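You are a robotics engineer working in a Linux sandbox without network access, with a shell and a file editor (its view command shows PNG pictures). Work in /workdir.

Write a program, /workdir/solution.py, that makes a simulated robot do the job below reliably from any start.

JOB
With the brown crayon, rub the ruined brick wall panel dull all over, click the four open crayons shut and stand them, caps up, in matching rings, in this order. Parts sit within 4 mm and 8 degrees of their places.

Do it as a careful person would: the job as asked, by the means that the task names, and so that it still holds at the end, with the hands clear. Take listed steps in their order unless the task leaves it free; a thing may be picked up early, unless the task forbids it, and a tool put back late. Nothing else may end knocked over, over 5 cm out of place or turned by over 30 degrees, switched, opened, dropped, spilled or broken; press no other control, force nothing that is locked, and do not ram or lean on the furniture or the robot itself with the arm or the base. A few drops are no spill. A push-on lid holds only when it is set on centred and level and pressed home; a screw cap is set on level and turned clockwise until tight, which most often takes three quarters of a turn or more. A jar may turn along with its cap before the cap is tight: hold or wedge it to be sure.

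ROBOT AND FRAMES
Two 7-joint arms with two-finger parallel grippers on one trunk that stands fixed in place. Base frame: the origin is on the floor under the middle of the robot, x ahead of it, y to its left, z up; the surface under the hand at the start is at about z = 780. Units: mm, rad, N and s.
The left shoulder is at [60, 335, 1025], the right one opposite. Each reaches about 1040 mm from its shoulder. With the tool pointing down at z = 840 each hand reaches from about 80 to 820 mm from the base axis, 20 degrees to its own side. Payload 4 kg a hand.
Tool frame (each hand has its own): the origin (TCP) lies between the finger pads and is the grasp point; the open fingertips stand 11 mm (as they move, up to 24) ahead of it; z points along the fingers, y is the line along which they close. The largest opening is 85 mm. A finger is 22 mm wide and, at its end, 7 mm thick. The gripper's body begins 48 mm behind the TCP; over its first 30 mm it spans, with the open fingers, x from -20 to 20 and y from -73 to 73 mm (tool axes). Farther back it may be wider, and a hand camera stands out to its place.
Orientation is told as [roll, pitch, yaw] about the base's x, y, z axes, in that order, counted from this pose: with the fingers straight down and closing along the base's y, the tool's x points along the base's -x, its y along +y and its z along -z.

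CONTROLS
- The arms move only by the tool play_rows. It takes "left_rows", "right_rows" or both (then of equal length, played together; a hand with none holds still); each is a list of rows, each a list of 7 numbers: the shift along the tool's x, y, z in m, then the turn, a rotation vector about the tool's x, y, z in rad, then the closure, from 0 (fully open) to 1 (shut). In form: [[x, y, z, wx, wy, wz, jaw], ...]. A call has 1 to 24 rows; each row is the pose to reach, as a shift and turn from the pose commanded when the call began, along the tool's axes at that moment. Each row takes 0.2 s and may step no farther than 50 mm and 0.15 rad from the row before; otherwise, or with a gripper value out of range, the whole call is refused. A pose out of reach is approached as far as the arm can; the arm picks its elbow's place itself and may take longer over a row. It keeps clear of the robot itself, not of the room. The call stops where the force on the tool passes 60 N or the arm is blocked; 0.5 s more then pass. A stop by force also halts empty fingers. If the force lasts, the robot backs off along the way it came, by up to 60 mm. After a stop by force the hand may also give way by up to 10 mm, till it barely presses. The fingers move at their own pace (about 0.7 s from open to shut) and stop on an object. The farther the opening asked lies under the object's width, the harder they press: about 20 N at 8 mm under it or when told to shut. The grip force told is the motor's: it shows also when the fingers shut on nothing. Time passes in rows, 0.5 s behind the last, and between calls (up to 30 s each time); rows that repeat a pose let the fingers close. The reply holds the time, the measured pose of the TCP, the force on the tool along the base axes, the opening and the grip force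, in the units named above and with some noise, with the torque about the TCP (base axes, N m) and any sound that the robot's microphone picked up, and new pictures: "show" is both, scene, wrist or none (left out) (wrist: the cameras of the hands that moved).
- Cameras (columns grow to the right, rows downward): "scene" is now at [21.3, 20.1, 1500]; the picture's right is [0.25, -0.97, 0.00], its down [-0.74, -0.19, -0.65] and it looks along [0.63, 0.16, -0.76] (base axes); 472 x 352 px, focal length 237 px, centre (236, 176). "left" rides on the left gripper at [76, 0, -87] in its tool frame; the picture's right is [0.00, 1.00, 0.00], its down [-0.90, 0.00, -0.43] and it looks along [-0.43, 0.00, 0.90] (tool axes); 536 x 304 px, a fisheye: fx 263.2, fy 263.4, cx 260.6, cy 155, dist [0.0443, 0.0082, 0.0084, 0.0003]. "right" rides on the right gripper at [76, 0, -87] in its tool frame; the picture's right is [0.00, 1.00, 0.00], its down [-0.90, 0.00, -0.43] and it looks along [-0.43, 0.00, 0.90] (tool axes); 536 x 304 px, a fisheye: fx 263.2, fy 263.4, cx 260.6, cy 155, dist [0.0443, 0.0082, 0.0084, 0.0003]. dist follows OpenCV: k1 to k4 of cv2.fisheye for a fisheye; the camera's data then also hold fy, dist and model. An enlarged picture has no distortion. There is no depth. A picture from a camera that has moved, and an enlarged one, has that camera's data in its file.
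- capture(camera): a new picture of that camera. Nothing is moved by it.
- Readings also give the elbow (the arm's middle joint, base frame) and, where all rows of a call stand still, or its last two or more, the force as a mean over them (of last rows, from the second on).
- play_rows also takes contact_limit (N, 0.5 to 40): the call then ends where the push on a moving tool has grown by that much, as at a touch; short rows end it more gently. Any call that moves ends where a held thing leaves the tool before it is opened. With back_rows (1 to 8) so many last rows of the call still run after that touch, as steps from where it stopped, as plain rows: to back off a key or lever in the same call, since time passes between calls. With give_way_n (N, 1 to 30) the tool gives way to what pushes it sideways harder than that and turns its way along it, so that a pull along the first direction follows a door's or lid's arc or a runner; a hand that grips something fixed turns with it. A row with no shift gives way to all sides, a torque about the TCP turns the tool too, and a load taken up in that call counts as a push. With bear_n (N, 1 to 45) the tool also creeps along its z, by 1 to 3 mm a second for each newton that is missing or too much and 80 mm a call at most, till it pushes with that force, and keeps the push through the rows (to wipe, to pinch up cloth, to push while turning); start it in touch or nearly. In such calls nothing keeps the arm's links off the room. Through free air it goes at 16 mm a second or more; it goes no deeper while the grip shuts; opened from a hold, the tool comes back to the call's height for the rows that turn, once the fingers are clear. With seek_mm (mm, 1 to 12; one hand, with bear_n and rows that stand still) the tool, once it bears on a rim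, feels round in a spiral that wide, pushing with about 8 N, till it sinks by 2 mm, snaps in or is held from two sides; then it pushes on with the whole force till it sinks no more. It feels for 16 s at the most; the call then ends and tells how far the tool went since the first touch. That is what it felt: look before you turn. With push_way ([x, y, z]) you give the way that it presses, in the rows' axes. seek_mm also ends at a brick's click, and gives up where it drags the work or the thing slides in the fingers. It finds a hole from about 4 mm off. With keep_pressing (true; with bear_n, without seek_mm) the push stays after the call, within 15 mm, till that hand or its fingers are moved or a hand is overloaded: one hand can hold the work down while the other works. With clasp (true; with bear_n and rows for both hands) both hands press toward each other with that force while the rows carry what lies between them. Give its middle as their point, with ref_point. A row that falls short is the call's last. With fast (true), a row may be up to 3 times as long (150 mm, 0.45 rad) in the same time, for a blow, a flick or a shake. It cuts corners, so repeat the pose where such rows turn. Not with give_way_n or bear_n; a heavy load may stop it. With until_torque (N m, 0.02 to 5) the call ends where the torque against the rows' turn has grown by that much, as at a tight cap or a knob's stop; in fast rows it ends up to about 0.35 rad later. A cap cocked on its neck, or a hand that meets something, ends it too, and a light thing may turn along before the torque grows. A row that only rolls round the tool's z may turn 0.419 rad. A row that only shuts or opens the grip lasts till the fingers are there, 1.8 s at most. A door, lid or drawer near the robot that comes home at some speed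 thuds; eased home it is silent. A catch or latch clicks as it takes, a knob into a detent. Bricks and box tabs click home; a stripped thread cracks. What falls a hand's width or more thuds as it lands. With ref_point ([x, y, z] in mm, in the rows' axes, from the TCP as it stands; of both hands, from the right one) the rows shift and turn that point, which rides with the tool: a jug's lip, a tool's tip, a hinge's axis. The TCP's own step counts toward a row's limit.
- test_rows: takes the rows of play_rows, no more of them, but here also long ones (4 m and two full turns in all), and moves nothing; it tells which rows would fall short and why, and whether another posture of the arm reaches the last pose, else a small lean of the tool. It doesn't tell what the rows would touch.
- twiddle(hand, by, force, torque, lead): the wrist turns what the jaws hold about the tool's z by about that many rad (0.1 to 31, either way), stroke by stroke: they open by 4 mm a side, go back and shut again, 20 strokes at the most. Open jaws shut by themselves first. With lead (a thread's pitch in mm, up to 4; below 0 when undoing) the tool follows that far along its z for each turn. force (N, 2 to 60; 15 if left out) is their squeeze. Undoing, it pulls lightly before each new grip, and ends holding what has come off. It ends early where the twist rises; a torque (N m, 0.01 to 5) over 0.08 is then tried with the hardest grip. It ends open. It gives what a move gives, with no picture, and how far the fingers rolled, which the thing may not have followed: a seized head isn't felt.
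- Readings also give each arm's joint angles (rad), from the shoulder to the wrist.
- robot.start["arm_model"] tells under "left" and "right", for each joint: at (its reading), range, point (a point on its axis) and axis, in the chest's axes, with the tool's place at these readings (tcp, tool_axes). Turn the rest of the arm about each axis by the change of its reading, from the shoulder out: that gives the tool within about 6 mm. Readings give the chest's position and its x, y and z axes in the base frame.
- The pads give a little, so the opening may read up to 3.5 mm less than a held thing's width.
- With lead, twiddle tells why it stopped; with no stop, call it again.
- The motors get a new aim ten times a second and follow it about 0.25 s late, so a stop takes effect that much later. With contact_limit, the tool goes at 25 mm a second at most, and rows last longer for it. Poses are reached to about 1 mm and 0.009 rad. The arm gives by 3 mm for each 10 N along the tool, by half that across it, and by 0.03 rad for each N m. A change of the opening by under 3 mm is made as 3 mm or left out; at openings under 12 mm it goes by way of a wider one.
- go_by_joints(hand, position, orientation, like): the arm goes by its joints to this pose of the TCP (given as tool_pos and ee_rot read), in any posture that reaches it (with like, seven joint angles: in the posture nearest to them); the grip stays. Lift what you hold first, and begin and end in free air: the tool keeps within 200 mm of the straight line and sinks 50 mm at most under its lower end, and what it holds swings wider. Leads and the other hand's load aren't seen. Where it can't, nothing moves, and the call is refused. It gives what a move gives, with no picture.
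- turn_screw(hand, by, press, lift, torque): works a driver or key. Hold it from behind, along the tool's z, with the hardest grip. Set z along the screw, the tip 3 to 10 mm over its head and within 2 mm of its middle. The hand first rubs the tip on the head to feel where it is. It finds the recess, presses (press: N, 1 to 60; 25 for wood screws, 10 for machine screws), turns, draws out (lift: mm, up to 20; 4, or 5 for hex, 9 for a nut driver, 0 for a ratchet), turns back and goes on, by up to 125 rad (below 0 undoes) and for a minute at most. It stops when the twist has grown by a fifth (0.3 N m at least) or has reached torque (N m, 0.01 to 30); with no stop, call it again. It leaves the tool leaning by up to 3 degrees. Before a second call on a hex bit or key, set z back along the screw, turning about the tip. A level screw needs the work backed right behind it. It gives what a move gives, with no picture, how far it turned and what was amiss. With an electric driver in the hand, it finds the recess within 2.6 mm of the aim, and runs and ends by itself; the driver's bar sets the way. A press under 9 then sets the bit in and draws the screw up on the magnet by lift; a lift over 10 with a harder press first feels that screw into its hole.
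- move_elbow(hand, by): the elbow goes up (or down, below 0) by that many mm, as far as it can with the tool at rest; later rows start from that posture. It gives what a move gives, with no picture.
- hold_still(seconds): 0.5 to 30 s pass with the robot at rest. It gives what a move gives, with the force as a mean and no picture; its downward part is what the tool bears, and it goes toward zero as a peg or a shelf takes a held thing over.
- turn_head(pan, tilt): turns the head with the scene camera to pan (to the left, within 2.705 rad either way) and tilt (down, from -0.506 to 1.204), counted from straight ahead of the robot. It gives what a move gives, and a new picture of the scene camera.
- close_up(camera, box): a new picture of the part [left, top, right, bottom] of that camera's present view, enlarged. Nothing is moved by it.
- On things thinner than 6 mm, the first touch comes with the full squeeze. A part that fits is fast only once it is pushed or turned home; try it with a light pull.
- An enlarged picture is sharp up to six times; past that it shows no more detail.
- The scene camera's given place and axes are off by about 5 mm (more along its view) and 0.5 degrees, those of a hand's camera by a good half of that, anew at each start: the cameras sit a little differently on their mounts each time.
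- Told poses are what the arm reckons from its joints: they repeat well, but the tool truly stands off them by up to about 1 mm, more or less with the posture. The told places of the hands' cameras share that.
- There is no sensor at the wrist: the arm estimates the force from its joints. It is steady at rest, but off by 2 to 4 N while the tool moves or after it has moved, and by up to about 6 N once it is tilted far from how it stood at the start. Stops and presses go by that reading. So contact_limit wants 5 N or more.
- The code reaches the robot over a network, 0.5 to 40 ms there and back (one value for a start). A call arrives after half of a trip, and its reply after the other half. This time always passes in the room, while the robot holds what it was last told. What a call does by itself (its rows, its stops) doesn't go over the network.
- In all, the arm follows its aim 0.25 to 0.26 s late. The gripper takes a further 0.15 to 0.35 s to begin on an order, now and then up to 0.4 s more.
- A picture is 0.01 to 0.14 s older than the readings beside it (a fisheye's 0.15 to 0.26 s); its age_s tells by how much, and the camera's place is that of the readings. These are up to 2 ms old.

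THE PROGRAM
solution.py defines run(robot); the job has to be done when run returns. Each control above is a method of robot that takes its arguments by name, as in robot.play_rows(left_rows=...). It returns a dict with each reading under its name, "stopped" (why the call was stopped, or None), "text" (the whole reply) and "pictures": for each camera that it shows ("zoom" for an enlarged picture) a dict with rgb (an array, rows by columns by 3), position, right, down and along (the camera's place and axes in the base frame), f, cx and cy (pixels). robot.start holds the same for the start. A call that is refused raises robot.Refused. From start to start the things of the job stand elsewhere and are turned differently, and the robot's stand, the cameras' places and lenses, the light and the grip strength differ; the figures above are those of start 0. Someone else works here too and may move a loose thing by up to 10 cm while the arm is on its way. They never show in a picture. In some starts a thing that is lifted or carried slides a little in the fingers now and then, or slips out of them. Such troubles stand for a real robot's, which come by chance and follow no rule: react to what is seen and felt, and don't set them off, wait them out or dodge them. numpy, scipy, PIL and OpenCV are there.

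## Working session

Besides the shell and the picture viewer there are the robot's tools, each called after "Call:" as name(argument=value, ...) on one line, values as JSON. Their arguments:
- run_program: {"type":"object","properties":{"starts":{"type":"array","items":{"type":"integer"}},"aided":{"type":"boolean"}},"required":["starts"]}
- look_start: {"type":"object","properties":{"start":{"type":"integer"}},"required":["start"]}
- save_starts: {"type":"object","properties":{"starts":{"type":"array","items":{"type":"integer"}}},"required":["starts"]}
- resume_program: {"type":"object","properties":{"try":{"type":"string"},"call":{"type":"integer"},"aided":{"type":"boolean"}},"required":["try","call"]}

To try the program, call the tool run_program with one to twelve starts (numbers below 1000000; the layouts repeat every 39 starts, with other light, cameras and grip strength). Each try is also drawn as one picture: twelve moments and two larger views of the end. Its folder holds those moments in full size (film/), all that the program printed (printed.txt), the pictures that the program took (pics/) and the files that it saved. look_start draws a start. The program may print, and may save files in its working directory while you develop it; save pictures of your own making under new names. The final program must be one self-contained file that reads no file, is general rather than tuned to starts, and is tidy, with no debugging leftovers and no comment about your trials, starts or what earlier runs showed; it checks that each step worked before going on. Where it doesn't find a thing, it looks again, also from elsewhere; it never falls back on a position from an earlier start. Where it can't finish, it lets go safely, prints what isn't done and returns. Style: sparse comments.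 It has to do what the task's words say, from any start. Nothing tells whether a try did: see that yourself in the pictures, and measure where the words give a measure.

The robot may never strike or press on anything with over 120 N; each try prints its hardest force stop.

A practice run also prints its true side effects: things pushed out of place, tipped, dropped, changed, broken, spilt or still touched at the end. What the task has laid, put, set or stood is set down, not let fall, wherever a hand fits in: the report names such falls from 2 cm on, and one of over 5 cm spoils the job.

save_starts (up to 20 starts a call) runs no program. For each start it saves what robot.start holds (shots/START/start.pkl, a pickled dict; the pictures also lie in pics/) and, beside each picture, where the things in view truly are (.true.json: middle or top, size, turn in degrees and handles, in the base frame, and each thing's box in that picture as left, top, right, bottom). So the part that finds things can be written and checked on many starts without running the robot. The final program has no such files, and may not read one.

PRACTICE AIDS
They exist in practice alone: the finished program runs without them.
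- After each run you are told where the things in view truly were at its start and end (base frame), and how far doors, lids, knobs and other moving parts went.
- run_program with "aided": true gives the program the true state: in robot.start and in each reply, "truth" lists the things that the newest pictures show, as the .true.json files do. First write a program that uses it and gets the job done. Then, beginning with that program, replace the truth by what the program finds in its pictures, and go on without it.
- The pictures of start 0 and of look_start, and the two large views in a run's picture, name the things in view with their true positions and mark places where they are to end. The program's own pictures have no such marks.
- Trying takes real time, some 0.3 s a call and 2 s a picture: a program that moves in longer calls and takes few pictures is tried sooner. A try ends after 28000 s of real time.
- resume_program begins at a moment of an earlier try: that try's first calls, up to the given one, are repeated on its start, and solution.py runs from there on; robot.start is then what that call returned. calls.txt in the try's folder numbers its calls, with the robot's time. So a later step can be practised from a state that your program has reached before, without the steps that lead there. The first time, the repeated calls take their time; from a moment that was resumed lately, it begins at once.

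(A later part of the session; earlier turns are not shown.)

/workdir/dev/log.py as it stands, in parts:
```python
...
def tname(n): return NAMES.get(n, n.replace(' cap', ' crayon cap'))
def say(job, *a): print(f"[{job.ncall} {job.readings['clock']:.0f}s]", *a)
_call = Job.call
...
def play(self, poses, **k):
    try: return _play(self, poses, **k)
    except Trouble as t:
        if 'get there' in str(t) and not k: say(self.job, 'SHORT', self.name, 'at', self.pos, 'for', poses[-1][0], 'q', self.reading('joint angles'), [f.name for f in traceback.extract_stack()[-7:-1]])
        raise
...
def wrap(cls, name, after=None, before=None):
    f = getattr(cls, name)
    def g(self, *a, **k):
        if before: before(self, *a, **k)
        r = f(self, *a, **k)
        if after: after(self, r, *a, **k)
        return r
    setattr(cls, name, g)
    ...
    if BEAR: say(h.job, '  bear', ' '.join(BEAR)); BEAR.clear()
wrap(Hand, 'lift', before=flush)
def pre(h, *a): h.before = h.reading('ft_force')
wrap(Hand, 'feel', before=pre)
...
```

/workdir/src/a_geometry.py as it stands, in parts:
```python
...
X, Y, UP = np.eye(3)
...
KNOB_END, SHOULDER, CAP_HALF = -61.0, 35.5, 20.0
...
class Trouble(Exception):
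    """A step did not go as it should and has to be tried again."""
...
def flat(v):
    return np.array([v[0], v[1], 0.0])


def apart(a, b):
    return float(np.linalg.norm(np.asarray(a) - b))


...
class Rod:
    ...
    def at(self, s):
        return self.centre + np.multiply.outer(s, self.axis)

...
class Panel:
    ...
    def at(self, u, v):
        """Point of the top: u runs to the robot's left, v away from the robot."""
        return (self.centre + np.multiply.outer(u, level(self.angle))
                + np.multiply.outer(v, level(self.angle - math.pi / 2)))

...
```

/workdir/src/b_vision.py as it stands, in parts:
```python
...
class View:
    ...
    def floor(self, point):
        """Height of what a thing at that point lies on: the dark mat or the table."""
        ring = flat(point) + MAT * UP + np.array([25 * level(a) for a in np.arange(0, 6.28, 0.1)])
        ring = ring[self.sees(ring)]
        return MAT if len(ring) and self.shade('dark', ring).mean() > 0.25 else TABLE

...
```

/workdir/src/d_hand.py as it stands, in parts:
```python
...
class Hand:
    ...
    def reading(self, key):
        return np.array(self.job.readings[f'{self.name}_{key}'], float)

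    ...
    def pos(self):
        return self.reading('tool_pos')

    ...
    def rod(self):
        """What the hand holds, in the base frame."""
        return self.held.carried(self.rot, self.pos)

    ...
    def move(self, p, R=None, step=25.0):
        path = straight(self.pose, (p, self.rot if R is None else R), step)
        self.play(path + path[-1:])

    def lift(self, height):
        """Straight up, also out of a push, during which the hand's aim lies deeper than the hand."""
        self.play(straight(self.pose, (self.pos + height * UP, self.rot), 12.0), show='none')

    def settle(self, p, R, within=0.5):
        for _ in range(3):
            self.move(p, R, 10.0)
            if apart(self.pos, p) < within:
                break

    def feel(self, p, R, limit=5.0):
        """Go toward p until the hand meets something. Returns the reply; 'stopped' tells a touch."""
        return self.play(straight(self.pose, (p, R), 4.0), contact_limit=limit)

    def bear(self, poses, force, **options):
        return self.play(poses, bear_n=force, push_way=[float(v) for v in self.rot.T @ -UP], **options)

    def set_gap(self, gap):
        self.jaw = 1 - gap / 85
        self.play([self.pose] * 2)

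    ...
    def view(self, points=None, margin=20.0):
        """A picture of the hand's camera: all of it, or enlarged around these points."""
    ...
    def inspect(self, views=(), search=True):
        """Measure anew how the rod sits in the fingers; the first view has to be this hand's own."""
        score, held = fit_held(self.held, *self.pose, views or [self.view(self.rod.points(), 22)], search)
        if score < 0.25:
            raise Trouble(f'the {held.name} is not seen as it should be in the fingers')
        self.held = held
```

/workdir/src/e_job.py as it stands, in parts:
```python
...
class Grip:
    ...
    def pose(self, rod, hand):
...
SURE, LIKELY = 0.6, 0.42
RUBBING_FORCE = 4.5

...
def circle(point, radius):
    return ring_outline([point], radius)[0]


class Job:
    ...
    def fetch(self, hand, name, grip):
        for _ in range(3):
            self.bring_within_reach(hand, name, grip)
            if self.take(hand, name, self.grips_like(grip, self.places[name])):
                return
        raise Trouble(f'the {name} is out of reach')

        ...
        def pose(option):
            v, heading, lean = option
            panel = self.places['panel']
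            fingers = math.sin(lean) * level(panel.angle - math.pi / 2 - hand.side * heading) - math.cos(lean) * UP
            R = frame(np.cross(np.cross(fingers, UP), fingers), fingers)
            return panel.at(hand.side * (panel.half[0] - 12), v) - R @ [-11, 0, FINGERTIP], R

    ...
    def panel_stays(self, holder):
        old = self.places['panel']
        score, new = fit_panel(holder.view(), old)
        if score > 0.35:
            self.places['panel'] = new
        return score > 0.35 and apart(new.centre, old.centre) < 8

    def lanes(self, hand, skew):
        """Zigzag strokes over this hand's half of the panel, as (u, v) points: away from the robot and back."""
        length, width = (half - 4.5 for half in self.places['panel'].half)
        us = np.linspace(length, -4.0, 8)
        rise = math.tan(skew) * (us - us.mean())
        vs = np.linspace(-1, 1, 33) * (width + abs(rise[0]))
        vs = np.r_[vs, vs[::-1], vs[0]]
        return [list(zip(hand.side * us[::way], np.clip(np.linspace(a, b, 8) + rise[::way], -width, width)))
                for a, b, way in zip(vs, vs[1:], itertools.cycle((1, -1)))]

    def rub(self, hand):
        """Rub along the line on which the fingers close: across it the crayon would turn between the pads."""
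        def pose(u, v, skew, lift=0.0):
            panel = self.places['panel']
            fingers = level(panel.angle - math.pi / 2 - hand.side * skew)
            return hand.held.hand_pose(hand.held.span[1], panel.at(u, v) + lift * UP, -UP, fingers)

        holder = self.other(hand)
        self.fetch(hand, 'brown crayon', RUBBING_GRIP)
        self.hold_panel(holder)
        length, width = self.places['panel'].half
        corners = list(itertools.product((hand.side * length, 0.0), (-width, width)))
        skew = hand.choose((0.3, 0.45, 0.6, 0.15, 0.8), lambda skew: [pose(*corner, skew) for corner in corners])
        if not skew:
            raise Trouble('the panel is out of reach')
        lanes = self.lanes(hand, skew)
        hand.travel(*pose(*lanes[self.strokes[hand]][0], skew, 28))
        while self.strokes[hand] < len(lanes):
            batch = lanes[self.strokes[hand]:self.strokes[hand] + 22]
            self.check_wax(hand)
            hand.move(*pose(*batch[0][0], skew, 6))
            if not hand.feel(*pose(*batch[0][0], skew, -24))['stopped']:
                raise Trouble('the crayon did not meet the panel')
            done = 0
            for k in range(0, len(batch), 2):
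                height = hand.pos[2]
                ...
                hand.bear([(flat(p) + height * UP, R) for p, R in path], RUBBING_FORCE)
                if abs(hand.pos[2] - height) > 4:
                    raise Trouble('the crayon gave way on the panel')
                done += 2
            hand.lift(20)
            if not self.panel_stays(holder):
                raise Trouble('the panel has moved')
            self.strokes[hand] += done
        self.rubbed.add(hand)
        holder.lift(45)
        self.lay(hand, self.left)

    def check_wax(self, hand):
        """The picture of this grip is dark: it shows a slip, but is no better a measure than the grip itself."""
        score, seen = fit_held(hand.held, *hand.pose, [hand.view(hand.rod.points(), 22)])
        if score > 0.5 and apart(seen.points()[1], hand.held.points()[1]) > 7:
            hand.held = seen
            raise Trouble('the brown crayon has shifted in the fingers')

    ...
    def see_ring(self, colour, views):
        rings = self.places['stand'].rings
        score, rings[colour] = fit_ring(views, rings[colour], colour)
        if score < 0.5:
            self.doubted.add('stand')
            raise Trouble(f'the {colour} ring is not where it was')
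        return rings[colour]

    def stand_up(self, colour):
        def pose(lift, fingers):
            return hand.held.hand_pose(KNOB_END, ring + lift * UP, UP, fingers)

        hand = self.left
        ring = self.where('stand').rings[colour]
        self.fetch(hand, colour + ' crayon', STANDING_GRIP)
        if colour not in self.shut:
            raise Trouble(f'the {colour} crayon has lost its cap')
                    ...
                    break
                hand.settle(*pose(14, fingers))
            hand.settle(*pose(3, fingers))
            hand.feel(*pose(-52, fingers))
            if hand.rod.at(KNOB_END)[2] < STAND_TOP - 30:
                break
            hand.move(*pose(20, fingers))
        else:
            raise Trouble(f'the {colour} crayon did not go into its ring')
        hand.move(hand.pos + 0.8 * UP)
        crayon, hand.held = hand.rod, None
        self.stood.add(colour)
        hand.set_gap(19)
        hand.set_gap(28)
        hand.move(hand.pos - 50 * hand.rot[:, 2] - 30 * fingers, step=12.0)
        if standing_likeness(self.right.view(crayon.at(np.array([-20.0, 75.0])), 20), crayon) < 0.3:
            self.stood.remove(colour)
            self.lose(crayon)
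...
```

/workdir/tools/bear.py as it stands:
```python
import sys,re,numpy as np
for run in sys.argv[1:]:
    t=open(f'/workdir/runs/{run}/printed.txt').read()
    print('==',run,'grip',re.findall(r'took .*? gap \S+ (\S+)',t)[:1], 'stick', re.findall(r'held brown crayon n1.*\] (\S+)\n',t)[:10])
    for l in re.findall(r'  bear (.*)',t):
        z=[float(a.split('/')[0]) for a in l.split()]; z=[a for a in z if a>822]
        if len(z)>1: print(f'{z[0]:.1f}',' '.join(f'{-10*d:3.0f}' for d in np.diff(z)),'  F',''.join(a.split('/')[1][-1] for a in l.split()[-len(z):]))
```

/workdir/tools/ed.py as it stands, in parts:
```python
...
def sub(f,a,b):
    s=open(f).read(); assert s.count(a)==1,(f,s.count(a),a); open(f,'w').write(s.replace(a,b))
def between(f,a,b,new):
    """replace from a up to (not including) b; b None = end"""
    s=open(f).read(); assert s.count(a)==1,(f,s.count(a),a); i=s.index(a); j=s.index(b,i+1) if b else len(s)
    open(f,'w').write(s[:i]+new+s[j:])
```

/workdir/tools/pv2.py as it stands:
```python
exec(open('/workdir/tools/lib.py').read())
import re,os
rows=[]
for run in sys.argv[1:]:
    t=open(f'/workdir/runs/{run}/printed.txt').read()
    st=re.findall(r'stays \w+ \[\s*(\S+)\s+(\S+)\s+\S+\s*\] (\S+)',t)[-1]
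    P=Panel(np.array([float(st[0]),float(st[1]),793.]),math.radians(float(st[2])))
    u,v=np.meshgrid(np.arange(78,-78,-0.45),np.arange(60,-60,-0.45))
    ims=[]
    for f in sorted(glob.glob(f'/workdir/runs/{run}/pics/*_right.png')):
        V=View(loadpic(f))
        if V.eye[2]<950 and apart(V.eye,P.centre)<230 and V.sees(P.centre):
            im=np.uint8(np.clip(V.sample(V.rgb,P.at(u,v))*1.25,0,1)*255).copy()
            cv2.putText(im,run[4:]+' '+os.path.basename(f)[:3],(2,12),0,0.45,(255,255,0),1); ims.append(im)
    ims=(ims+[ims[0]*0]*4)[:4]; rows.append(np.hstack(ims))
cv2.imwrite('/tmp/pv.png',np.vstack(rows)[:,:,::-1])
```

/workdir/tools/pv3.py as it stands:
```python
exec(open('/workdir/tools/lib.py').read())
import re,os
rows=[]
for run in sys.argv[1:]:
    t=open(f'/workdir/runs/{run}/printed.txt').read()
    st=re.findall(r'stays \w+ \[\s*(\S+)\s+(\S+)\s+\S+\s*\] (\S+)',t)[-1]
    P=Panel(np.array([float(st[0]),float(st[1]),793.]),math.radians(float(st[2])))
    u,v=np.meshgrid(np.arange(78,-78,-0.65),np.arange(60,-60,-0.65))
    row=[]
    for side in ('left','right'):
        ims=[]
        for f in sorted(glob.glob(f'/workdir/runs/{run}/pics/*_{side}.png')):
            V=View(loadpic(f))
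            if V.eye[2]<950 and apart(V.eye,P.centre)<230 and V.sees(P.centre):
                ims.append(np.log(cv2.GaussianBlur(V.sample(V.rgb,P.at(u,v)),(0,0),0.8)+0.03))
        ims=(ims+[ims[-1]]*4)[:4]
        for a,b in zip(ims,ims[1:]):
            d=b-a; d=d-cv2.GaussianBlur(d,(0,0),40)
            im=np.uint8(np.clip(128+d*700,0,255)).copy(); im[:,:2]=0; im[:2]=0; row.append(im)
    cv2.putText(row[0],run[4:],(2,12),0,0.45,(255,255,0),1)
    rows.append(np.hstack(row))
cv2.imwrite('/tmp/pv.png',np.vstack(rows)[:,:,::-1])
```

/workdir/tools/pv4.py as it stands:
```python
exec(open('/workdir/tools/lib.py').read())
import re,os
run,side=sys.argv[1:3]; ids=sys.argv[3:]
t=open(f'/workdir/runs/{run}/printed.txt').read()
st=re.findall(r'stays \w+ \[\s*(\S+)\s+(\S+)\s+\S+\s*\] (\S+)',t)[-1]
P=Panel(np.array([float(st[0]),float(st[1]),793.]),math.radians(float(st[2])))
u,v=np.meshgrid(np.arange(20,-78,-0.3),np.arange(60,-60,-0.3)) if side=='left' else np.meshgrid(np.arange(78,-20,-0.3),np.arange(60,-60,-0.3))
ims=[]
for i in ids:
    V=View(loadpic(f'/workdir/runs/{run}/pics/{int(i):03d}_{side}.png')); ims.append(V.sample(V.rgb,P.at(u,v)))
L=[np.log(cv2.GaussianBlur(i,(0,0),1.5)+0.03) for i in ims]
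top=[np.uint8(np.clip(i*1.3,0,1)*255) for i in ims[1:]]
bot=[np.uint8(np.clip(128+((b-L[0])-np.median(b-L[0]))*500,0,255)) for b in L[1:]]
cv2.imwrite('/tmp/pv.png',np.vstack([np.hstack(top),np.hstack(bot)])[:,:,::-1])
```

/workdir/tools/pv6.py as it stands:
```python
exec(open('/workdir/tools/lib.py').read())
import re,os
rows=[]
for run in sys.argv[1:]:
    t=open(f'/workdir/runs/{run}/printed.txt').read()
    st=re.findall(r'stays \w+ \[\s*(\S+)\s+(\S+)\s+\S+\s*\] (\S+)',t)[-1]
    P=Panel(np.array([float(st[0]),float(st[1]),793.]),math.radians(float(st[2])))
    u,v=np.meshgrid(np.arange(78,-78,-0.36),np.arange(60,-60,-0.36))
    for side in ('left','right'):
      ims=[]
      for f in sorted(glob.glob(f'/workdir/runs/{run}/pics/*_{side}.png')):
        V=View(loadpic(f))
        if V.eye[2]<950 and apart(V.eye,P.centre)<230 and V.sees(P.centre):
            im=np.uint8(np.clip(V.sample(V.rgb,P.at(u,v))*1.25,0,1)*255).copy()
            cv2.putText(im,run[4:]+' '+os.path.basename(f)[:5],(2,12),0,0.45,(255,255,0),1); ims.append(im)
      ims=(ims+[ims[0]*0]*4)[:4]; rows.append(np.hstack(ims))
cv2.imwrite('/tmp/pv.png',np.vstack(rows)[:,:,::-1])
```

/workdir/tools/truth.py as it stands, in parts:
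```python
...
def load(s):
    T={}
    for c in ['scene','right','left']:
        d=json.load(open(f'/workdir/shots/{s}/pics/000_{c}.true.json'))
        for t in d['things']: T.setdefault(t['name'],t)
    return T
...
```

View /tmp/pv.png

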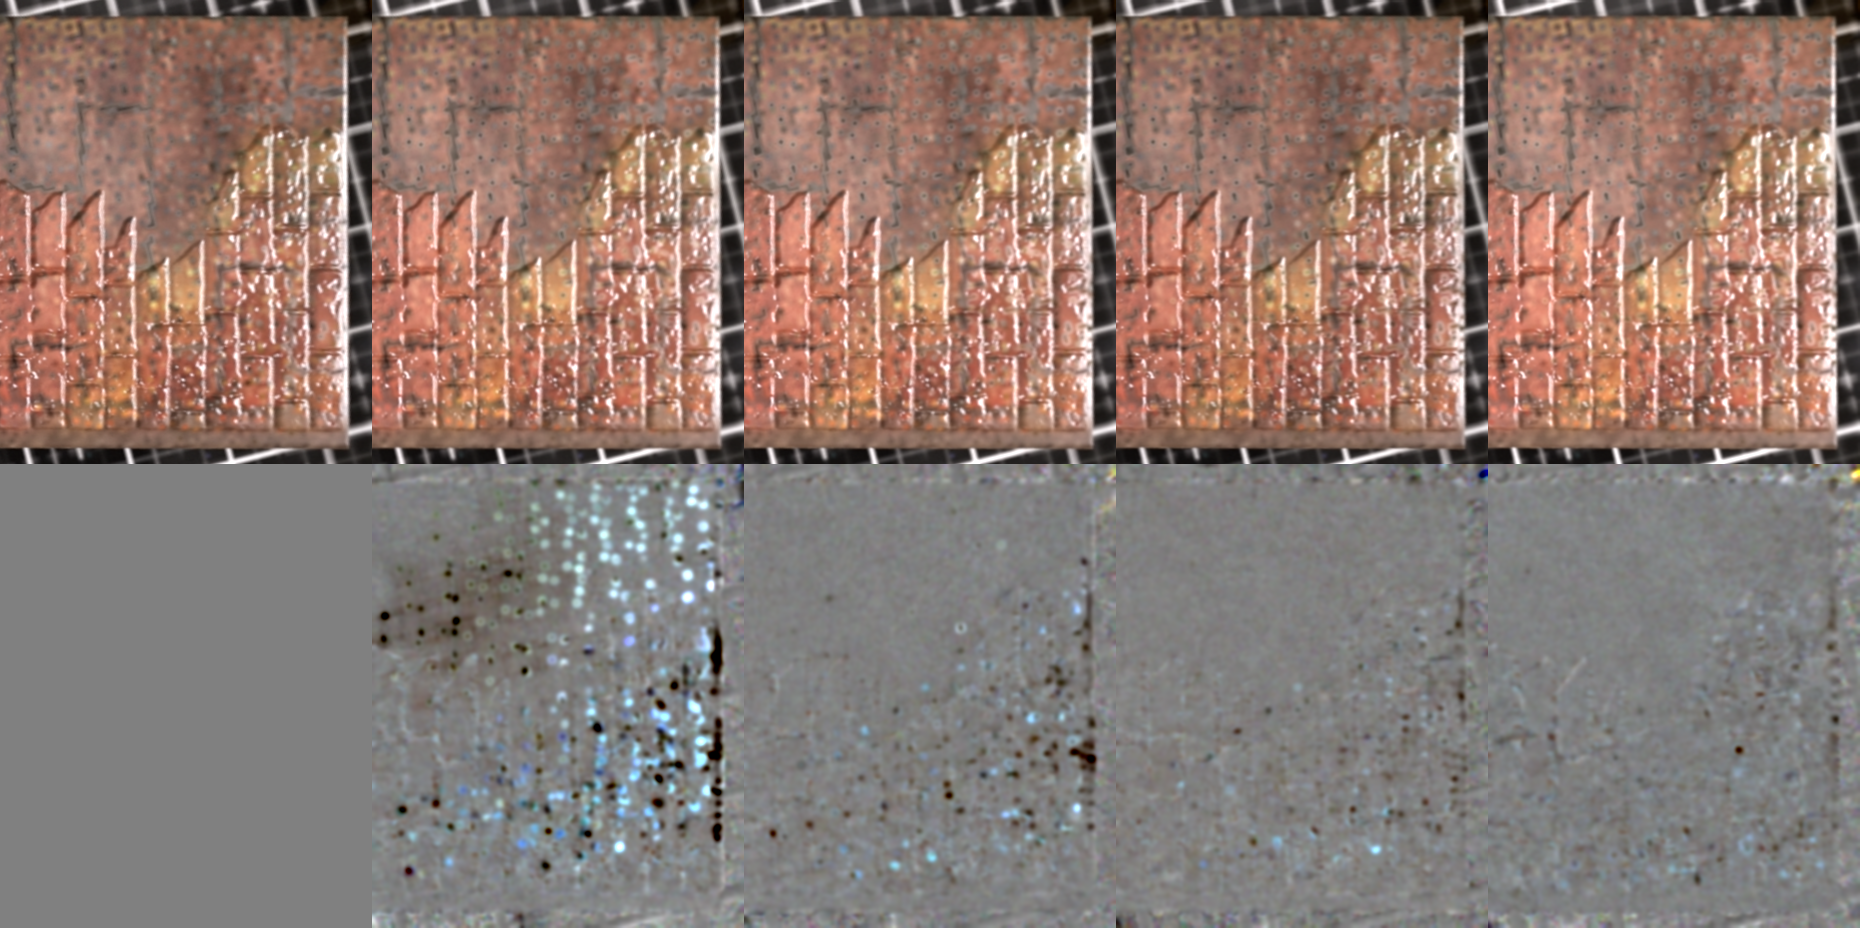

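```bash
cd /workdir && for r in 48 50 52 54 57 59 61 63; do python3 - <<EOF
import re
t=open('runs/026_start$r/printed.txt').read()
out=[]
for m in re.finditer(r'feel (\w+) True short \[[^\]]*\] z (8[3-5]\d\.\d) F \[([^\]]*)\] \[([^\]]*)\] \n.*?bear',t):
    out.append(m[1][0]+' '+m[3].split()[2]+'/'+m[4].split()[2])
print($r,' | '.join(out))
EOF
done; grep -m3 -n "still" runs/026_start50/calls.txt; python3 - <<'EOF'
import pickle
s=pickle.load(open('/workdir/shots/0/start.pkl','rb')); print([k for k in s])
EOF
```

```text
48 r -0.8/-0.9 | r 0.3/0.2 | r -1./0.3 | l -1.3/-0.1 | l -0.1/0. | l 0.6/0.7
50 r 1.2/2.7 | r 1.6/2.7 | r 2.7/2.1 | l 0.9/1.1 | l -0.8/-1.6
52 r -1.4/-1.5 | r 0.3/1.3 | r 0.3/0.6 | l -0.6/-0.5 | l 0.5/-1.7 | l -1.4/-2.1
54 r 0./2. | r 3./2.4 | r 1./3.4 | l -0.5/-0.7 | l -0.2/1. | l -0.5/0.5
57 r -0.5/-0.4 | r -0.1/-1.6 | r 0.1/-0.5 | l -0.1/0.5 | l -2.5/-1. | l -1./0.4
59 r -0.3/0.5 | r 0.2/-0.9 | r 0.5/0.6 | l 1.3/2.3 | l 2.1/0.5 | l 1.4/1.6
61 r 0.8/2.7 | r 0.1/1.6 | r 1.7/2.2 | l -1.2/-0.7 | l -0.5/-0.4 | l -1.2/-1.3
63 r -1.9/-2. | r -3.1/-2.8 | r -1.5/-1.8 | l -0.1/-0.9 | l 0.2/-0.4 | l -0.9/1.4
['stopped', 'text', 'clock', 'left_tool_pos', 'left_ee_rot', 'left_ft_force', 'left_moment', 'left_finger_gap', 'left_gripper_force', 'left_joint angles', 'left_elbow', 'right_tool_pos', 'right_ee_rot', 'right_ft_force', 'right_moment', 'right_finger_gap', 'right_gripper_force', 'right_joint angles', 'right_elbow', 'chest position', 'chest axes', 'head pan, tilt', 'pictures', 'arm_model']
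```

```bash
cd /workdir && for r in 57 59; do echo "--- $r"; awk '/== stand_up/{p=1} p' runs/026_start$r/printed.txt | grep -E "== stand|ring |held .* n2|feel left .* z (8[6-9]|9)|Trouble" | sed -E 's/prior-true \[[^]]*\] //; s/ F \[.*//' | cut -c1-120 | tail -32; done
```

```text
--- 57
[647 1157s] == stand_up red
   ring red n1 sc 1.00 [687.2 171.3] d [1.3 1.7] err [1.2 1.3]
   ring red n2 sc 1.00 [687.1 171. ] d [-0.1 -0.3] err [1.1 1. ]
[670 1195s]    held red crayon n2 sc 0.98 fit-true [ 0.5 -0.7 -0.1  0.8 -0.1] 
   ring red n2 sc 0.88 [686.9 170.5] d [-0.1 -0.5] err [0.9 0.5]
[675 1201s]    held red crayon n2 sc 0.99 fit-true [-0.5 -0.8 -0.2  0.1 -0.4] 
[677 1204s]   feel left True short [ 0.1 -0.1 31.6] z 896.8
   ring red n2 sc 1.00 [687.1 170.5] d [ 0.1 -0. ] err [1.1 0.5]
[680 1206s]    held red crayon n2 sc 0.97 fit-true [ 0.6 -0.5  0.2  0.7 -0.4] 
   ring red n2 sc 0.88 [687.2 171.2] d [0.1 0.7] err [1.2 1.2]
[683 1209s]    held red crayon n2 sc 0.99 fit-true [-0.6 -1.5 -0.4 -0.1 -0.1] 
[687 1215s]   feel left True short [ 0.2  0.1 31.6] z 896.9
   ring red n2 sc 1.00 [687.5 171.3] d [0.3 0.1] err [ 1.  -0.1]
[690 1216s]    held red crayon n2 sc 0.97 fit-true [-0.1 -0.4 -0.2  0.6 -0.3] 
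   ring red n2 sc 0.88 [687.6 172. ] d [0.1 0.6] err [1.1 0.5]
[693 1219s]    held red crayon n2 sc 0.99 fit-true [-0.5 -1.9  0.6 -0.1 -0. ] 
[697 1225s]   feel left True short [-0.5 -0.  32.1] z 897.1
Trouble: the red crayon did not go into its ring.
[712 1252s] == stand_up red
   ring red n1 sc 1.00 [687.8 173.3] d [0.2 1.4] err [1.4 1.9]
   ring red n2 sc 1.00 [687.5 172.7] d [-0.3 -0.6] err [1.1 1.3]
[733 1281s]    held red crayon n2 sc 0.96 fit-true [-0.2 -1.1  0.1  0.1  0.6] 
   ring red n2 sc 0.88 [687.4 172.3] d [-0.1 -0.4] err [1.  0.9]
[737 1285s]    held red crayon n2 sc 0.99 fit-true [ 0.8 -1.2 -0.1 -0.2 -0.3] 
[741 1292s]   feel left True short [-0.1  0.2 13. ] z 878.4
[750 1311s] == stand_up brown
   ring brown n1 sc 1.00 [686.8 123.5] d [1.2 3.9] err [1.2 2.1]
   ring brown n2 sc 1.00 [686.6 123. ] d [-0.2 -0.5] err [1.  1.6]
[771 1339s]    held brown crayon n2 sc 0.95 fit-true [ 0.3 -1.3  0.5  0.5 -0.3] 21.2
   ring brown n2 sc 0.94 [686.5 122.8] d [-0.1 -0.2] err [1.  1.3]
[775 1343s]    held brown crayon n2 sc 0.98 fit-true [ 0.3 -0.9  1.2 -0.   0.1] 21.2
[779 1350s]   feel left True short [ 0.   0.  12.6] z 878.1
--- 59
   ring red n2 sc 0.89 [635.5 221.7] d [-0.  -0.3] err [0.  0.3]
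[639 1139s]    held red crayon n2 sc 0.95 fit-true [ 0.3  0.8 -1.4  0.7 -0.8] 
   ring red n2 sc 0.88 [635.4 221.7] d [-0.1  0. ] err [-0.   0.3]
[643 1141s]    held red crayon n2 sc 0.96 fit-true [ 1.1  0.2 -1.2 -0.5 -0.6] 
[647 1146s]   feel left True short [ 0.1 -0.1 51.6] z 916.8
   ring red n2 sc 0.83 [635.5 222.2] d [0.1 0.5] err [0.1 0.8]
[650 1147s]    held red crayon n2 sc 0.94 fit-true [0.9 0.6 1.2 0.2 1.2] 
   ring red n2 sc 0.88 [635.6 222.2] d [ 0.1 -0.1] err [0.1 0.7]
[655 1152s]    held red crayon n2 sc 0.96 fit-true [ 0.2  1.  -1.1 -0.2 -0.3] 
   ring red n2 sc 0.89 [635.7 222.6] d [0.2 0.4] err [0.3 1.2]
[660 1155s]    held red crayon n2 sc 0.96 fit-true [ 0.6  0.7 -0.9 -0.1 -0.7] 
[664 1161s]   feel left True short [ 0.2 -0.3 32.5] z 898.0
Trouble: the red crayon did not go into its ring.
[679 1187s] == stand_up red
   ring red n1 sc 1.00 [635.8 222.3] d [ 0.1 -0.3] err [0.4 0.9]
   ring red n2 sc 1.00 [636.  222.7] d [0.2 0.4] err [0.6 1.2]
[700 1216s]    held red crayon n2 sc 0.95 fit-true [ 0.5  1.1 -1.4  1.  -1.2] 
   ring red n2 sc 0.88 [636.1 223. ] d [0.1 0.3] err [0.6 1.5]
[705 1221s]    held red crayon n2 sc 0.97 fit-true [ 0.9  0.4 -1.2 -0.  -0.8] 
[707 1225s]   feel left True short [-0.2 -0.5 32.8] z 898.8
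   ring red n2 sc 0.99 [636.1 223.4] d [0.  0.4] err [0.2 0.5]
[710 1226s]    held red crayon n2 sc 0.95 fit-true [0.6 0.2 1.1 0.5 0.4] 
   ring red n2 sc 0.89 [636.2 223.7] d [0.1 0.4] err [0.3 0.9]
[715 1230s]    held red crayon n2 sc 0.96 fit-true [ 0.7 -0.1  1.2  0.2  0.7] 
[717 1235s]   feel left True short [ 0.4  0.2 13.1] z 879.2
[726 1254s] == stand_up brown
   ring brown n1 sc 1.00 [634.3 173.5] d [-1.5  1.6] err [0.1 0.6]
   ring brown n2 sc 1.00 [634.3 173.9] d [0.  0.4] err [0.2 1. ]
[747 1283s]    held brown crayon n2 sc 0.89 fit-true [ 0.4 -0.5  0.8 -0.3  0.9] 24.0
   ring brown n2 sc 0.91 [634.4 174. ] d [0.1 0.1] err [0.3 1.1]
[751 1287s]    held brown crayon n2 sc 0.74 fit-true [-0.7 -0.6  1.  -1.5  1.3] 24.0
[755 1294s]   feel left True short [ 0.4 -0.3 12.7] z 877.4
```

```bash
cd /workdir && python3 - <<'EOF'
exec(open('/workdir/tools/ed.py').read())
sub(J,"RUBBING_FORCE = 4.5","RUBBING_FORCE = 3.5")
sub(J,"us = np.linspace(length, -4.0, 8)","us = np.linspace(length, -4.0, 17)")
sub(J,"vs = np.linspace(-1, 1, 33) *","vs = np.linspace(-1, 1, 21) *")
sub(J,"np.linspace(a, b, 8) + rise","np.linspace(a, b, len(us)) + rise")
sub(J,'''        """Rub along the line on which the fingers close: across it the crayon would turn between the pads."""''',
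'''        """Rub slowly, lest the wax be pushed in, and the way the fingers close, lest the crayon turn between them."""''')
between(J,"        while self.strokes[hand] < len(lanes):","        self.rubbed.add(hand)",'''        force = float(np.clip(RUBBING_FORCE + hand.idle_force(), 1.0, 8.0))
        while self.strokes[hand] < len(lanes):
            batch = lanes[self.strokes[hand]:self.strokes[hand] + 14]
            self.check_wax(hand)
            hand.move(*pose(*batch[0][0], skew, 6))
            if not hand.feel(*pose(*batch[0][0], skew, -24))['stopped']:
                raise Trouble('the crayon did not meet the panel')
            for lane in batch:
                height = hand.pos[2]
                hand.bear([(flat(p) + height * UP, R) for p, R in (pose(u, v, skew) for u, v in lane)], force)
                if abs(hand.pos[2] - height) > 4:
                    raise Trouble('the crayon gave way on the panel')
            hand.lift(20)
            if not self.panel_stays(holder):
                raise Trouble('the panel has moved')
            self.strokes[hand] += len(batch)
''')
sub(D,'''    def set_gap(self, gap):''','''    def idle_force(self):
        """The upward force that the arm reads here in free air; it differs from one move to the next."""
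        p, forces = self.pos, []
        for way in (X, Y, -X, -Y):
            self.move(p + 6 * way)
            forces.append(self.reading('ft_force')[2])
        return np.mean(forces)

    def set_gap(self, gap):''')
between(J,"        for _ in range(3):\n            for k in range(4):\n                points = np.vstack([circle(ring","        else:\n            raise Trouble(f'the {colour} crayon did not go into",'''        for aside in (0.0, -1.5, 1.5):
            for k in range(4):
                points = np.vstack([circle(ring, 18), hand.rod.at(np.array([KNOB_END, 10.0]))])
                views = [h.view(points, 14) for h in self.hands]
                ring = self.see_ring(colour, views)
                hand.inspect(views, k == 0)
                if k and apart(hand.pos[:2], pose(0, fingers)[0][:2]) < 2:
                    break
                hand.settle(*pose(14, fingers))
            p, R = pose(0, fingers)
            if self.lower_crayon(p + aside * Y, R):
                break
            hand.move(flat(hand.pos) + (p[2] + 20) * UP)
''')
sub(J,'''    def stand_up(self, colour):''','''    def lower_crayon(self, p, R):
        """From the pose p, R at the ring's mouth down to its floor. A crayon caught half way is stirred free."""
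        hand = self.left
        hand.settle(p + 3 * UP, R)
        for _ in range(4):
            hand.feel(p - 52 * UP, R)
            depth = p[2] - hand.pos[2]
            if not 6 < depth < 30:
                return depth >= 30
            free = p + (3 - depth) * UP
            hand.play([(q, R) for q in [free, *circle(free, 2.0)[::3], free, free]])
        return False

    def stand_up(self, colour):''')
# dev log to file
L='/workdir/dev/log.py'
sub(L,'''def say(job, *a): print(f"[{job.ncall} {job.readings['clock']:.0f}s]", *a)''','''_print = print
DEV = open('dev.txt', 'w')
def print(*a, **k):
    _print(*a, file=DEV, flush=True)
    if re.match('Trouble|Done|Not done', str(a[0])): _print(*a)
def say(job, *a): print(f"[{job.ncall} {job.readings['clock']:.0f}s]", *a)''')
sub(L,"wrap(Hand, 'lift', before=flush)","wrap(Hand, 'lift', before=flush)\nwrap(Hand, 'idle_force', lambda h, r: say(h.job, 'idle', r))")
sub(L,"> 2300","> 2600")
EOF
sed -i 's/printed.txt/dev.txt/' tools/bear.py tools/pv2.py tools/pv3.py tools/pv4.py tools/pv6.py; for r in runs/026*; do cp $r/printed.txt $r/dev.txt; done; sed -n '/def rub(/,/def check_wax/p;/def lower_crayon/,/def let_go/p' src/e_job.py; ./build.sh dev/log.py
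```

```text
    def rub(self, hand):
        """Rub slowly, lest the wax be pushed in, and the way the fingers close, lest the crayon turn between them."""
        def pose(u, v, skew, lift=0.0):
            panel = self.places['panel']
            fingers = level(panel.angle - math.pi / 2 - hand.side * skew)
            return hand.held.hand_pose(hand.held.span[1], panel.at(u, v) + lift * UP, -UP, fingers)

        holder = self.other(hand)
        self.fetch(hand, 'brown crayon', RUBBING_GRIP)
        self.hold_panel(holder)
        length, width = self.places['panel'].half
        corners = list(itertools.product((hand.side * length, 0.0), (-width, width)))
        skew = hand.choose((0.3, 0.45, 0.6, 0.15, 0.8), lambda skew: [pose(*corner, skew) for corner in corners])
        if not skew:
            raise Trouble('the panel is out of reach')
        lanes = self.lanes(hand, skew)
        hand.travel(*pose(*lanes[self.strokes[hand]][0], skew, 28))
        force = float(np.clip(RUBBING_FORCE + hand.idle_force(), 1.0, 8.0))
        while self.strokes[hand] < len(lanes):
            batch = lanes[self.strokes[hand]:self.strokes[hand] + 14]
            self.check_wax(hand)
            hand.move(*pose(*batch[0][0], skew, 6))
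            if not hand.feel(*pose(*batch[0][0], skew, -24))['stopped']:
                raise Trouble('the crayon did not meet the panel')
            for lane in batch:
                height = hand.pos[2]
                hand.bear([(flat(p) + height * UP, R) for p, R in (pose(u, v, skew) for u, v in lane)], force)
                if abs(hand.pos[2] - height) > 4:
                    raise Trouble('the crayon gave way on the panel')
            hand.lift(20)
            if not self.panel_stays(holder):
                raise Trouble('the panel has moved')
            self.strokes[hand] += len(batch)
        self.rubbed.add(hand)
        holder.lift(45)
        self.lay(hand, self.left)

    def check_wax(self, hand):
    def lower_crayon(self, p, R):
        """From the pose p, R at the ring's mouth down to its floor. A crayon caught half way is stirred free."""
        hand = self.left
        hand.settle(p + 3 * UP, R)
        for _ in range(4):
            hand.feel(p - 52 * UP, R)
            depth = p[2] - hand.pos[2]
            if not 6 < depth < 30:
                return depth >= 30
            free = p + (3 - depth) * UP
            hand.play([(q, R) for q in [free, *circle(free, 2.0)[::3], free, free]])
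        return False

    def stand_up(self, colour):
        def pose(lift, fingers):
            return hand.held.hand_pose(KNOB_END, ring + lift * UP, UP, fingers)

        hand = self.left
        ring = self.where('stand').rings[colour]
        self.fetch(hand, colour + ' crayon', STANDING_GRIP)
        if colour not in self.shut:
            raise Trouble(f'the {colour} crayon has lost its cap')
        ways = [level(a) for a in (0.1, 0.35, -0.15)]
        fingers = next((way for way in ways if hand.reaches(pose(25, way), pose(-45, way))), None)
        if fingers is None:
            raise Trouble('the stand is out of reach')
        self.watch(ring)
        ring = self.see_ring(colour, [self.right.view(circle(ring, 18), 14)])
        hand.travel(*pose(24, fingers))
        for aside in (0.0, -1.5, 1.5):
            for k in range(4):
                points = np.vstack([circle(ring, 18), hand.rod.at(np.array([KNOB_END, 10.0]))])
                views = [h.view(points, 14) for h in self.hands]
                ring = self.see_ring(colour, views)
                hand.inspect(views, k == 0)
                if k and apart(hand.pos[:2], pose(0, fingers)[0][:2]) < 2:
                    break
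                hand.settle(*pose(14, fingers))
            p, R = pose(0, fingers)
            if self.lower_crayon(p + aside * Y, R):
                break
            hand.move(flat(hand.pos) + (p[2] + 20) * UP)
        else:
            raise Trouble(f'the {colour} crayon did not go into its ring')
        hand.move(hand.pos + 0.8 * UP)
        crayon, hand.held = hand.rod, None
        self.stood.add(colour)
        hand.set_gap(19)
        hand.set_gap(28)
        hand.move(hand.pos - 50 * hand.rot[:, 2] - 30 * fingers, step=12.0)
        if standing_likeness(self.right.view(crayon.at(np.array([-20.0, 75.0])), 20), crayon) < 0.3:
            self.stood.remove(colour)
            self.lose(crayon)
            raise Trouble(f'the {colour} crayon does not stand in its ring')

    # ------------------------------------------------------------ the whole

    def let_go(self):
1687 solution.py
```

Call:
run_program(starts=[50,57,100,101,102,103,104,105,106,107,108,109], aided=true)

```text
start 50: the program ran to its end; ended at 1324 s after 730 calls; force stops 0; side effects: none; picture: runs/030_start50/film.png
truly, at the start (base frame, mm): brown crayon middle [530.0, -153.0, 794.0], turned -128.0 degrees; ruined brick wall panel middle [664.0, -95.0, 790.0], turned -104.0 degrees; crayon stand middle [660.0, 145.0, 810.0], turned -90.0 degrees; red crayon middle [555.0, 115.0, 794.0], turned 0.0 degrees; green crayon middle [500.0, 115.0, 794.0], turned 0.0 degrees; yellow crayon middle [775.0, -220.0, 794.0], turned 0.0 degrees; red crayon cap middle [630.0, 40.0, 794.0], turned 90.0 degrees; brown crayon cap middle [630.0, -240.0, 806.0], turned -90.0 degrees; green crayon cap middle [515.0, -10.0, 794.0], turned 90.0 degrees; yellow crayon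 cap middle [700.0, -210.0, 794.0], turned 90.0 degrees; green crayon twist knob middle [500.0, 167.0, 794.0], turned to 630.0 degrees (shut 0.0, open 1260.0); green crayon stick middle [500.0, 76.0, 794.0], slid to 14.0 (shut 0.0, open 28.0); red crayon twist knob middle [555.0, 167.0, 794.0], turned to 630.0 degrees (shut 0.0, open 1260.0); red crayon stick middle [555.0, 76.0, 794.0], slid to 14.0 (shut 0.0, open 28.0); glazed brick panel middle [525.0, 280.0, 782.0], turned -85.0 degrees; brown crayon twist knob middle [497.0, -194.0, 794.0], turned to 1260.0 degrees (shut 0.0, open 1260.0)
truly, at the end (base frame, mm): brown crayon middle [635.0, 120.0, 856.0], turned 9.0 degrees; ruined brick wall panel middle [664.0, -94.0, 790.0], turned -104.0 degrees; crayon stand middle [660.0, 145.0, 810.0], turned -91.0 degrees; red crayon middle [635.0, 170.0, 856.0], turned 92.0 degrees; green crayon middle [685.0, 169.0, 856.0], turned 98.0 degrees; yellow crayon middle [684.0, 119.0, 856.0], turned 93.0 degrees; red crayon cap middle [635.0, 170.0, 911.0], turned -106.0 degrees; brown crayon cap middle [635.0, 120.0, 911.0], turned 48.0 degrees; green crayon cap middle [685.0, 169.0, 911.0], turned -103.0 degrees; yellow crayon cap middle [685.0, 119.0, 911.0], turned -105.0 degrees; wet paste panel middle [520.0, -375.0, 782.0], turned -96.0 degrees; glazed brick panel middle [525.0, 280.0, 782.0], turned -85.0 degrees; blank grey board middle [515.0, 430.0, 781.0], turned -93.0 degrees; red crayon stick middle [635.0, 170.0, 895.0], slid to 14.0 (shut 0.0, open 28.0); heat tool switch middle [596.0, -591.0, 840.0], slid to 0.0 (shut 0.0, open 14.0); heat tool middle [599.0, -574.0, 807.0], turned -102.0 degrees
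truly, parts that move: green crayon twist knob turns from 0 (shut) to 1260 (open) degrees: 630 at the start, 630 to 630 on the way, 630 at the end; green crayon stick slides from 0 (shut) to 28 (open) mm: 14 at the start, 14 to 14 on the way, 14 at the end; red crayon twist knob turns from 0 (shut) to 1260 (open) degrees: 630 at the start, 630 to 630 on the way, 630 at the end; red crayon stick slides from 0 (shut) to 28 (open) mm: 14 at the start, 14 to 14 on the way, 14 at the end; brown crayon twist knob turns from 0 (shut) to 1260 (open) degrees: 1260 at the start, 1218.4 to 1260 on the way, 1218.4 at the end; brown crayon stick slides from 0 (shut) to 28 (open) mm: 28 at the start, 27.1 to 28 on the way, 27.1 at the end; yellow crayon twist knob turns from 0 (shut) to 1260 (open) degrees: 630 at the start, 630 to 630 on the way, 630 at the end; yellow crayon stick slides from 0 (shut) to 28 (open) mm: 14 at the start, 14 to 14 on the way, 14 at the end
Done.

start 57: the program ran to its end; ended at 1362 s after 734 calls; force stops 0; side effects: none; picture: runs/030_start57/film.png
truly, at the start (base frame, mm): brown crayon middle [579.0, -154.0, 794.0], turned -128.0 degrees; ruined brick wall panel middle [713.0, -95.0, 790.0], turned -104.0 degrees; crayon stand middle [710.0, 145.0, 810.0], turned -90.0 degrees; red crayon middle [605.0, 115.0, 794.0], turned 0.0 degrees; green crayon middle [550.0, 115.0, 794.0], turned 0.0 degrees; yellow crayon middle [825.0, -220.0, 794.0], turned 0.0 degrees; red crayon cap middle [680.0, 40.0, 794.0], turned 90.0 degrees; brown crayon cap middle [680.0, -240.0, 806.0], turned -90.0 degrees; green crayon cap middle [565.0, -10.0, 794.0], turned 90.0 degrees; yellow crayon cap middle [750.0, -210.0,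 794.0], turned 90.0 degrees; brown crayon twist knob middle [547.0, -194.0, 794.0], turned to 1260.0 degrees (shut 0.0, open 1260.0); wet paste panel middle [570.0, -375.0, 782.0], turned -96.0 degrees; brown crayon stick middle [613.0, -112.0, 794.0], slid to 28.0 (shut 0.0, open 28.0); green crayon stick middle [550.0, 76.0, 794.0], slid to 14.0 (shut 0.0, open 28.0); green crayon twist knob middle [550.0, 167.0, 794.0], turned to 630.0 degrees (shut 0.0, open 1260.0); red crayon stick middle [605.0, 76.0, 794.0], slid to 14.0 (shut 0.0, open 28.0)
truly, at the end (base frame, mm): brown crayon middle [687.0, 120.0, 856.0], turned 9.0 degrees; ruined brick wall panel middle [714.0, -95.0, 790.0], turned -104.0 degrees; crayon stand middle [712.0, 145.0, 810.0], turned -90.0 degrees; red crayon middle [686.0, 170.0, 856.0], turned 95.0 degrees; green crayon middle [737.0, 170.0, 856.0], turned 95.0 degrees; yellow crayon middle [737.0, 121.0, 856.0], turned 93.0 degrees; red crayon cap middle [686.0, 170.0, 911.0], turned -106.0 degrees; brown crayon cap middle [687.0, 120.0, 911.0], turned 50.0 degrees; green crayon cap middle [737.0, 170.0, 911.0], turned -105.0 degrees; yellow crayon cap middle [737.0, 121.0, 911.0], turned -107.0 degrees; wet paste panel middle [570.0, -375.0, 782.0], turned -96.0 degrees; glazed brick panel middle [575.0, 280.0, 782.0], turned -85.0 degrees; blank grey board middle [565.0, 430.0, 781.0], turned -93.0 degrees; blank grey board middle [655.0, 435.0, 781.0], turned -86.0 degrees; backing board middle [670.0, 295.0, 781.0], turned -94.0 degrees; red crayon stick middle [686.0, 170.0, 895.0], slid to 14.0 (shut 0.0, open 28.0)
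truly, parts that move: brown crayon twist knob turns from 0 (shut) to 1260 (open) degrees: 1260 at the start, 1231.4 to 1260 on the way, 1231.4 at the end; brown crayon stick slides from 0 (shut) to 28 (open) mm: 28 at the start, 27.4 to 28 on the way, 27.4 at the end; green crayon stick slides from 0 (shut) to 28 (open) mm: 14 at the start, 14 to 14 on the way, 14 at the end; green crayon twist knob turns from 0 (shut) to 1260 (open) degrees: 630 at the start, 630 to 630 on the way, 630 at the end; red crayon stick slides from 0 (shut) to 28 (open) mm: 14 at the start, 14 to 14 on the way, 14 at the end; red crayon twist knob turns from 0 (shut) to 1260 (open) degrees: 630 at the start, 630 to 630 on the way, 630 at the end; yellow crayon twist knob turns from 0 (shut) to 1260 (open) degrees: 630 at the start, 630 to 630 on the way, 630 at the end; yellow crayon stick slides from 0 (shut) to 28 (open) mm: 14 at the start, 14 to 14 on the way, 14 at the end
Done.

start 100: the program ran to its end; ended at 1333 s after 729 calls; force stops 0; side effects: none; picture: runs/030_start100/film.png
truly, at the start (base frame, mm): brown crayon middle [579.0, -154.0, 794.0], turned -128.0 degrees; ruined brick wall panel middle [713.0, -95.0, 790.0], turned -104.0 degrees; crayon stand middle [710.0, 145.0, 810.0], turned -90.0 degrees; red crayon middle [605.0, 115.0, 794.0], turned 0.0 degrees; green crayon middle [550.0, 115.0, 794.0], turned 0.0 degrees; yellow crayon middle [825.0, -220.0, 794.0], turned 0.0 degrees; red crayon cap middle [680.0, 40.0, 794.0], turned 90.0 degrees; brown crayon cap middle [680.0, -240.0, 806.0], turned -90.0 degrees; green crayon cap middle [565.0, -10.0, 794.0], turned 90.0 degrees; yellow crayon cap middle [750.0, -210.0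, 794.0], turned 90.0 degrees; green crayon twist knob middle [550.0, 167.0, 794.0], turned to 630.0 degrees (shut 0.0, open 1260.0); green crayon stick middle [550.0, 76.0, 794.0], slid to 14.0 (shut 0.0, open 28.0); brown crayon twist knob middle [547.0, -194.0, 794.0], turned to 1260.0 degrees (shut 0.0, open 1260.0); red crayon twist knob middle [605.0, 167.0, 794.0], turned to 630.0 degrees (shut 0.0, open 1260.0); wet paste panel middle [570.0, -375.0, 782.0], turned -96.0 degrees; red crayon stick middle [605.0, 76.0, 794.0], slid to 14.0 (shut 0.0, open 28.0)
truly, at the end (base frame, mm): brown crayon middle [686.0, 121.0, 856.0], turned 8.0 degrees; ruined brick wall panel middle [715.0, -95.0, 790.0], turned -104.0 degrees; crayon stand middle [711.0, 145.0, 810.0], turned -91.0 degrees; red crayon middle [687.0, 170.0, 856.0], turned 94.0 degrees; green crayon middle [736.0, 169.0, 856.0], turned 93.0 degrees; yellow crayon middle [735.0, 119.0, 856.0], turned 61.0 degrees; red crayon cap middle [687.0, 170.0, 911.0], turned -105.0 degrees; brown crayon cap middle [686.0, 121.0, 911.0], turned 49.0 degrees; green crayon cap middle [736.0, 169.0, 911.0], turned -107.0 degrees; yellow crayon cap middle [735.0, 119.0, 911.0], turned -106.0 degrees; wet paste panel middle [570.0, -375.0, 782.0], turned -96.0 degrees; glazed brick panel middle [575.0, 280.0, 782.0], turned -85.0 degrees; blank grey board middle [565.0, 430.0, 781.0], turned -93.0 degrees; blank grey board middle [655.0, 435.0, 781.0], turned -86.0 degrees; backing board middle [670.0, 295.0, 781.0], turned -94.0 degrees; red crayon stick middle [687.0, 170.0, 895.0], slid to 14.0 (shut 0.0, open 28.0)
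truly, parts that move: green crayon twist knob turns from 0 (shut) to 1260 (open) degrees: 630 at the start, 630 to 630 on the way, 630 at the end; green crayon stick slides from 0 (shut) to 28 (open) mm: 14 at the start, 14 to 14 on the way, 14 at the end; brown crayon twist knob turns from 0 (shut) to 1260 (open) degrees: 1260 at the start, 1245.4 to 1260 on the way, 1245.4 at the end; red crayon twist knob turns from 0 (shut) to 1260 (open) degrees: 630 at the start, 630 to 630 on the way, 630 at the end; red crayon stick slides from 0 (shut) to 28 (open) mm: 14 at the start, 14 to 14 on the way, 14 at the end; brown crayon stick slides from 0 (shut) to 28 (open) mm: 28 at the start, 27.7 to 28 on the way, 27.7 at the end; yellow crayon twist knob turns from 0 (shut) to 1260 (open) degrees: 630 at the start, 630 to 630 on the way, 630 at the end; yellow crayon stick slides from 0 (shut) to 28 (open) mm: 14 at the start, 14 to 14 on the way, 14 at the end
Done.

start 101: the program ran to its end; ended at 1366 s after 762 calls; force stops 0; side effects: none; picture: runs/030_start101/film.png
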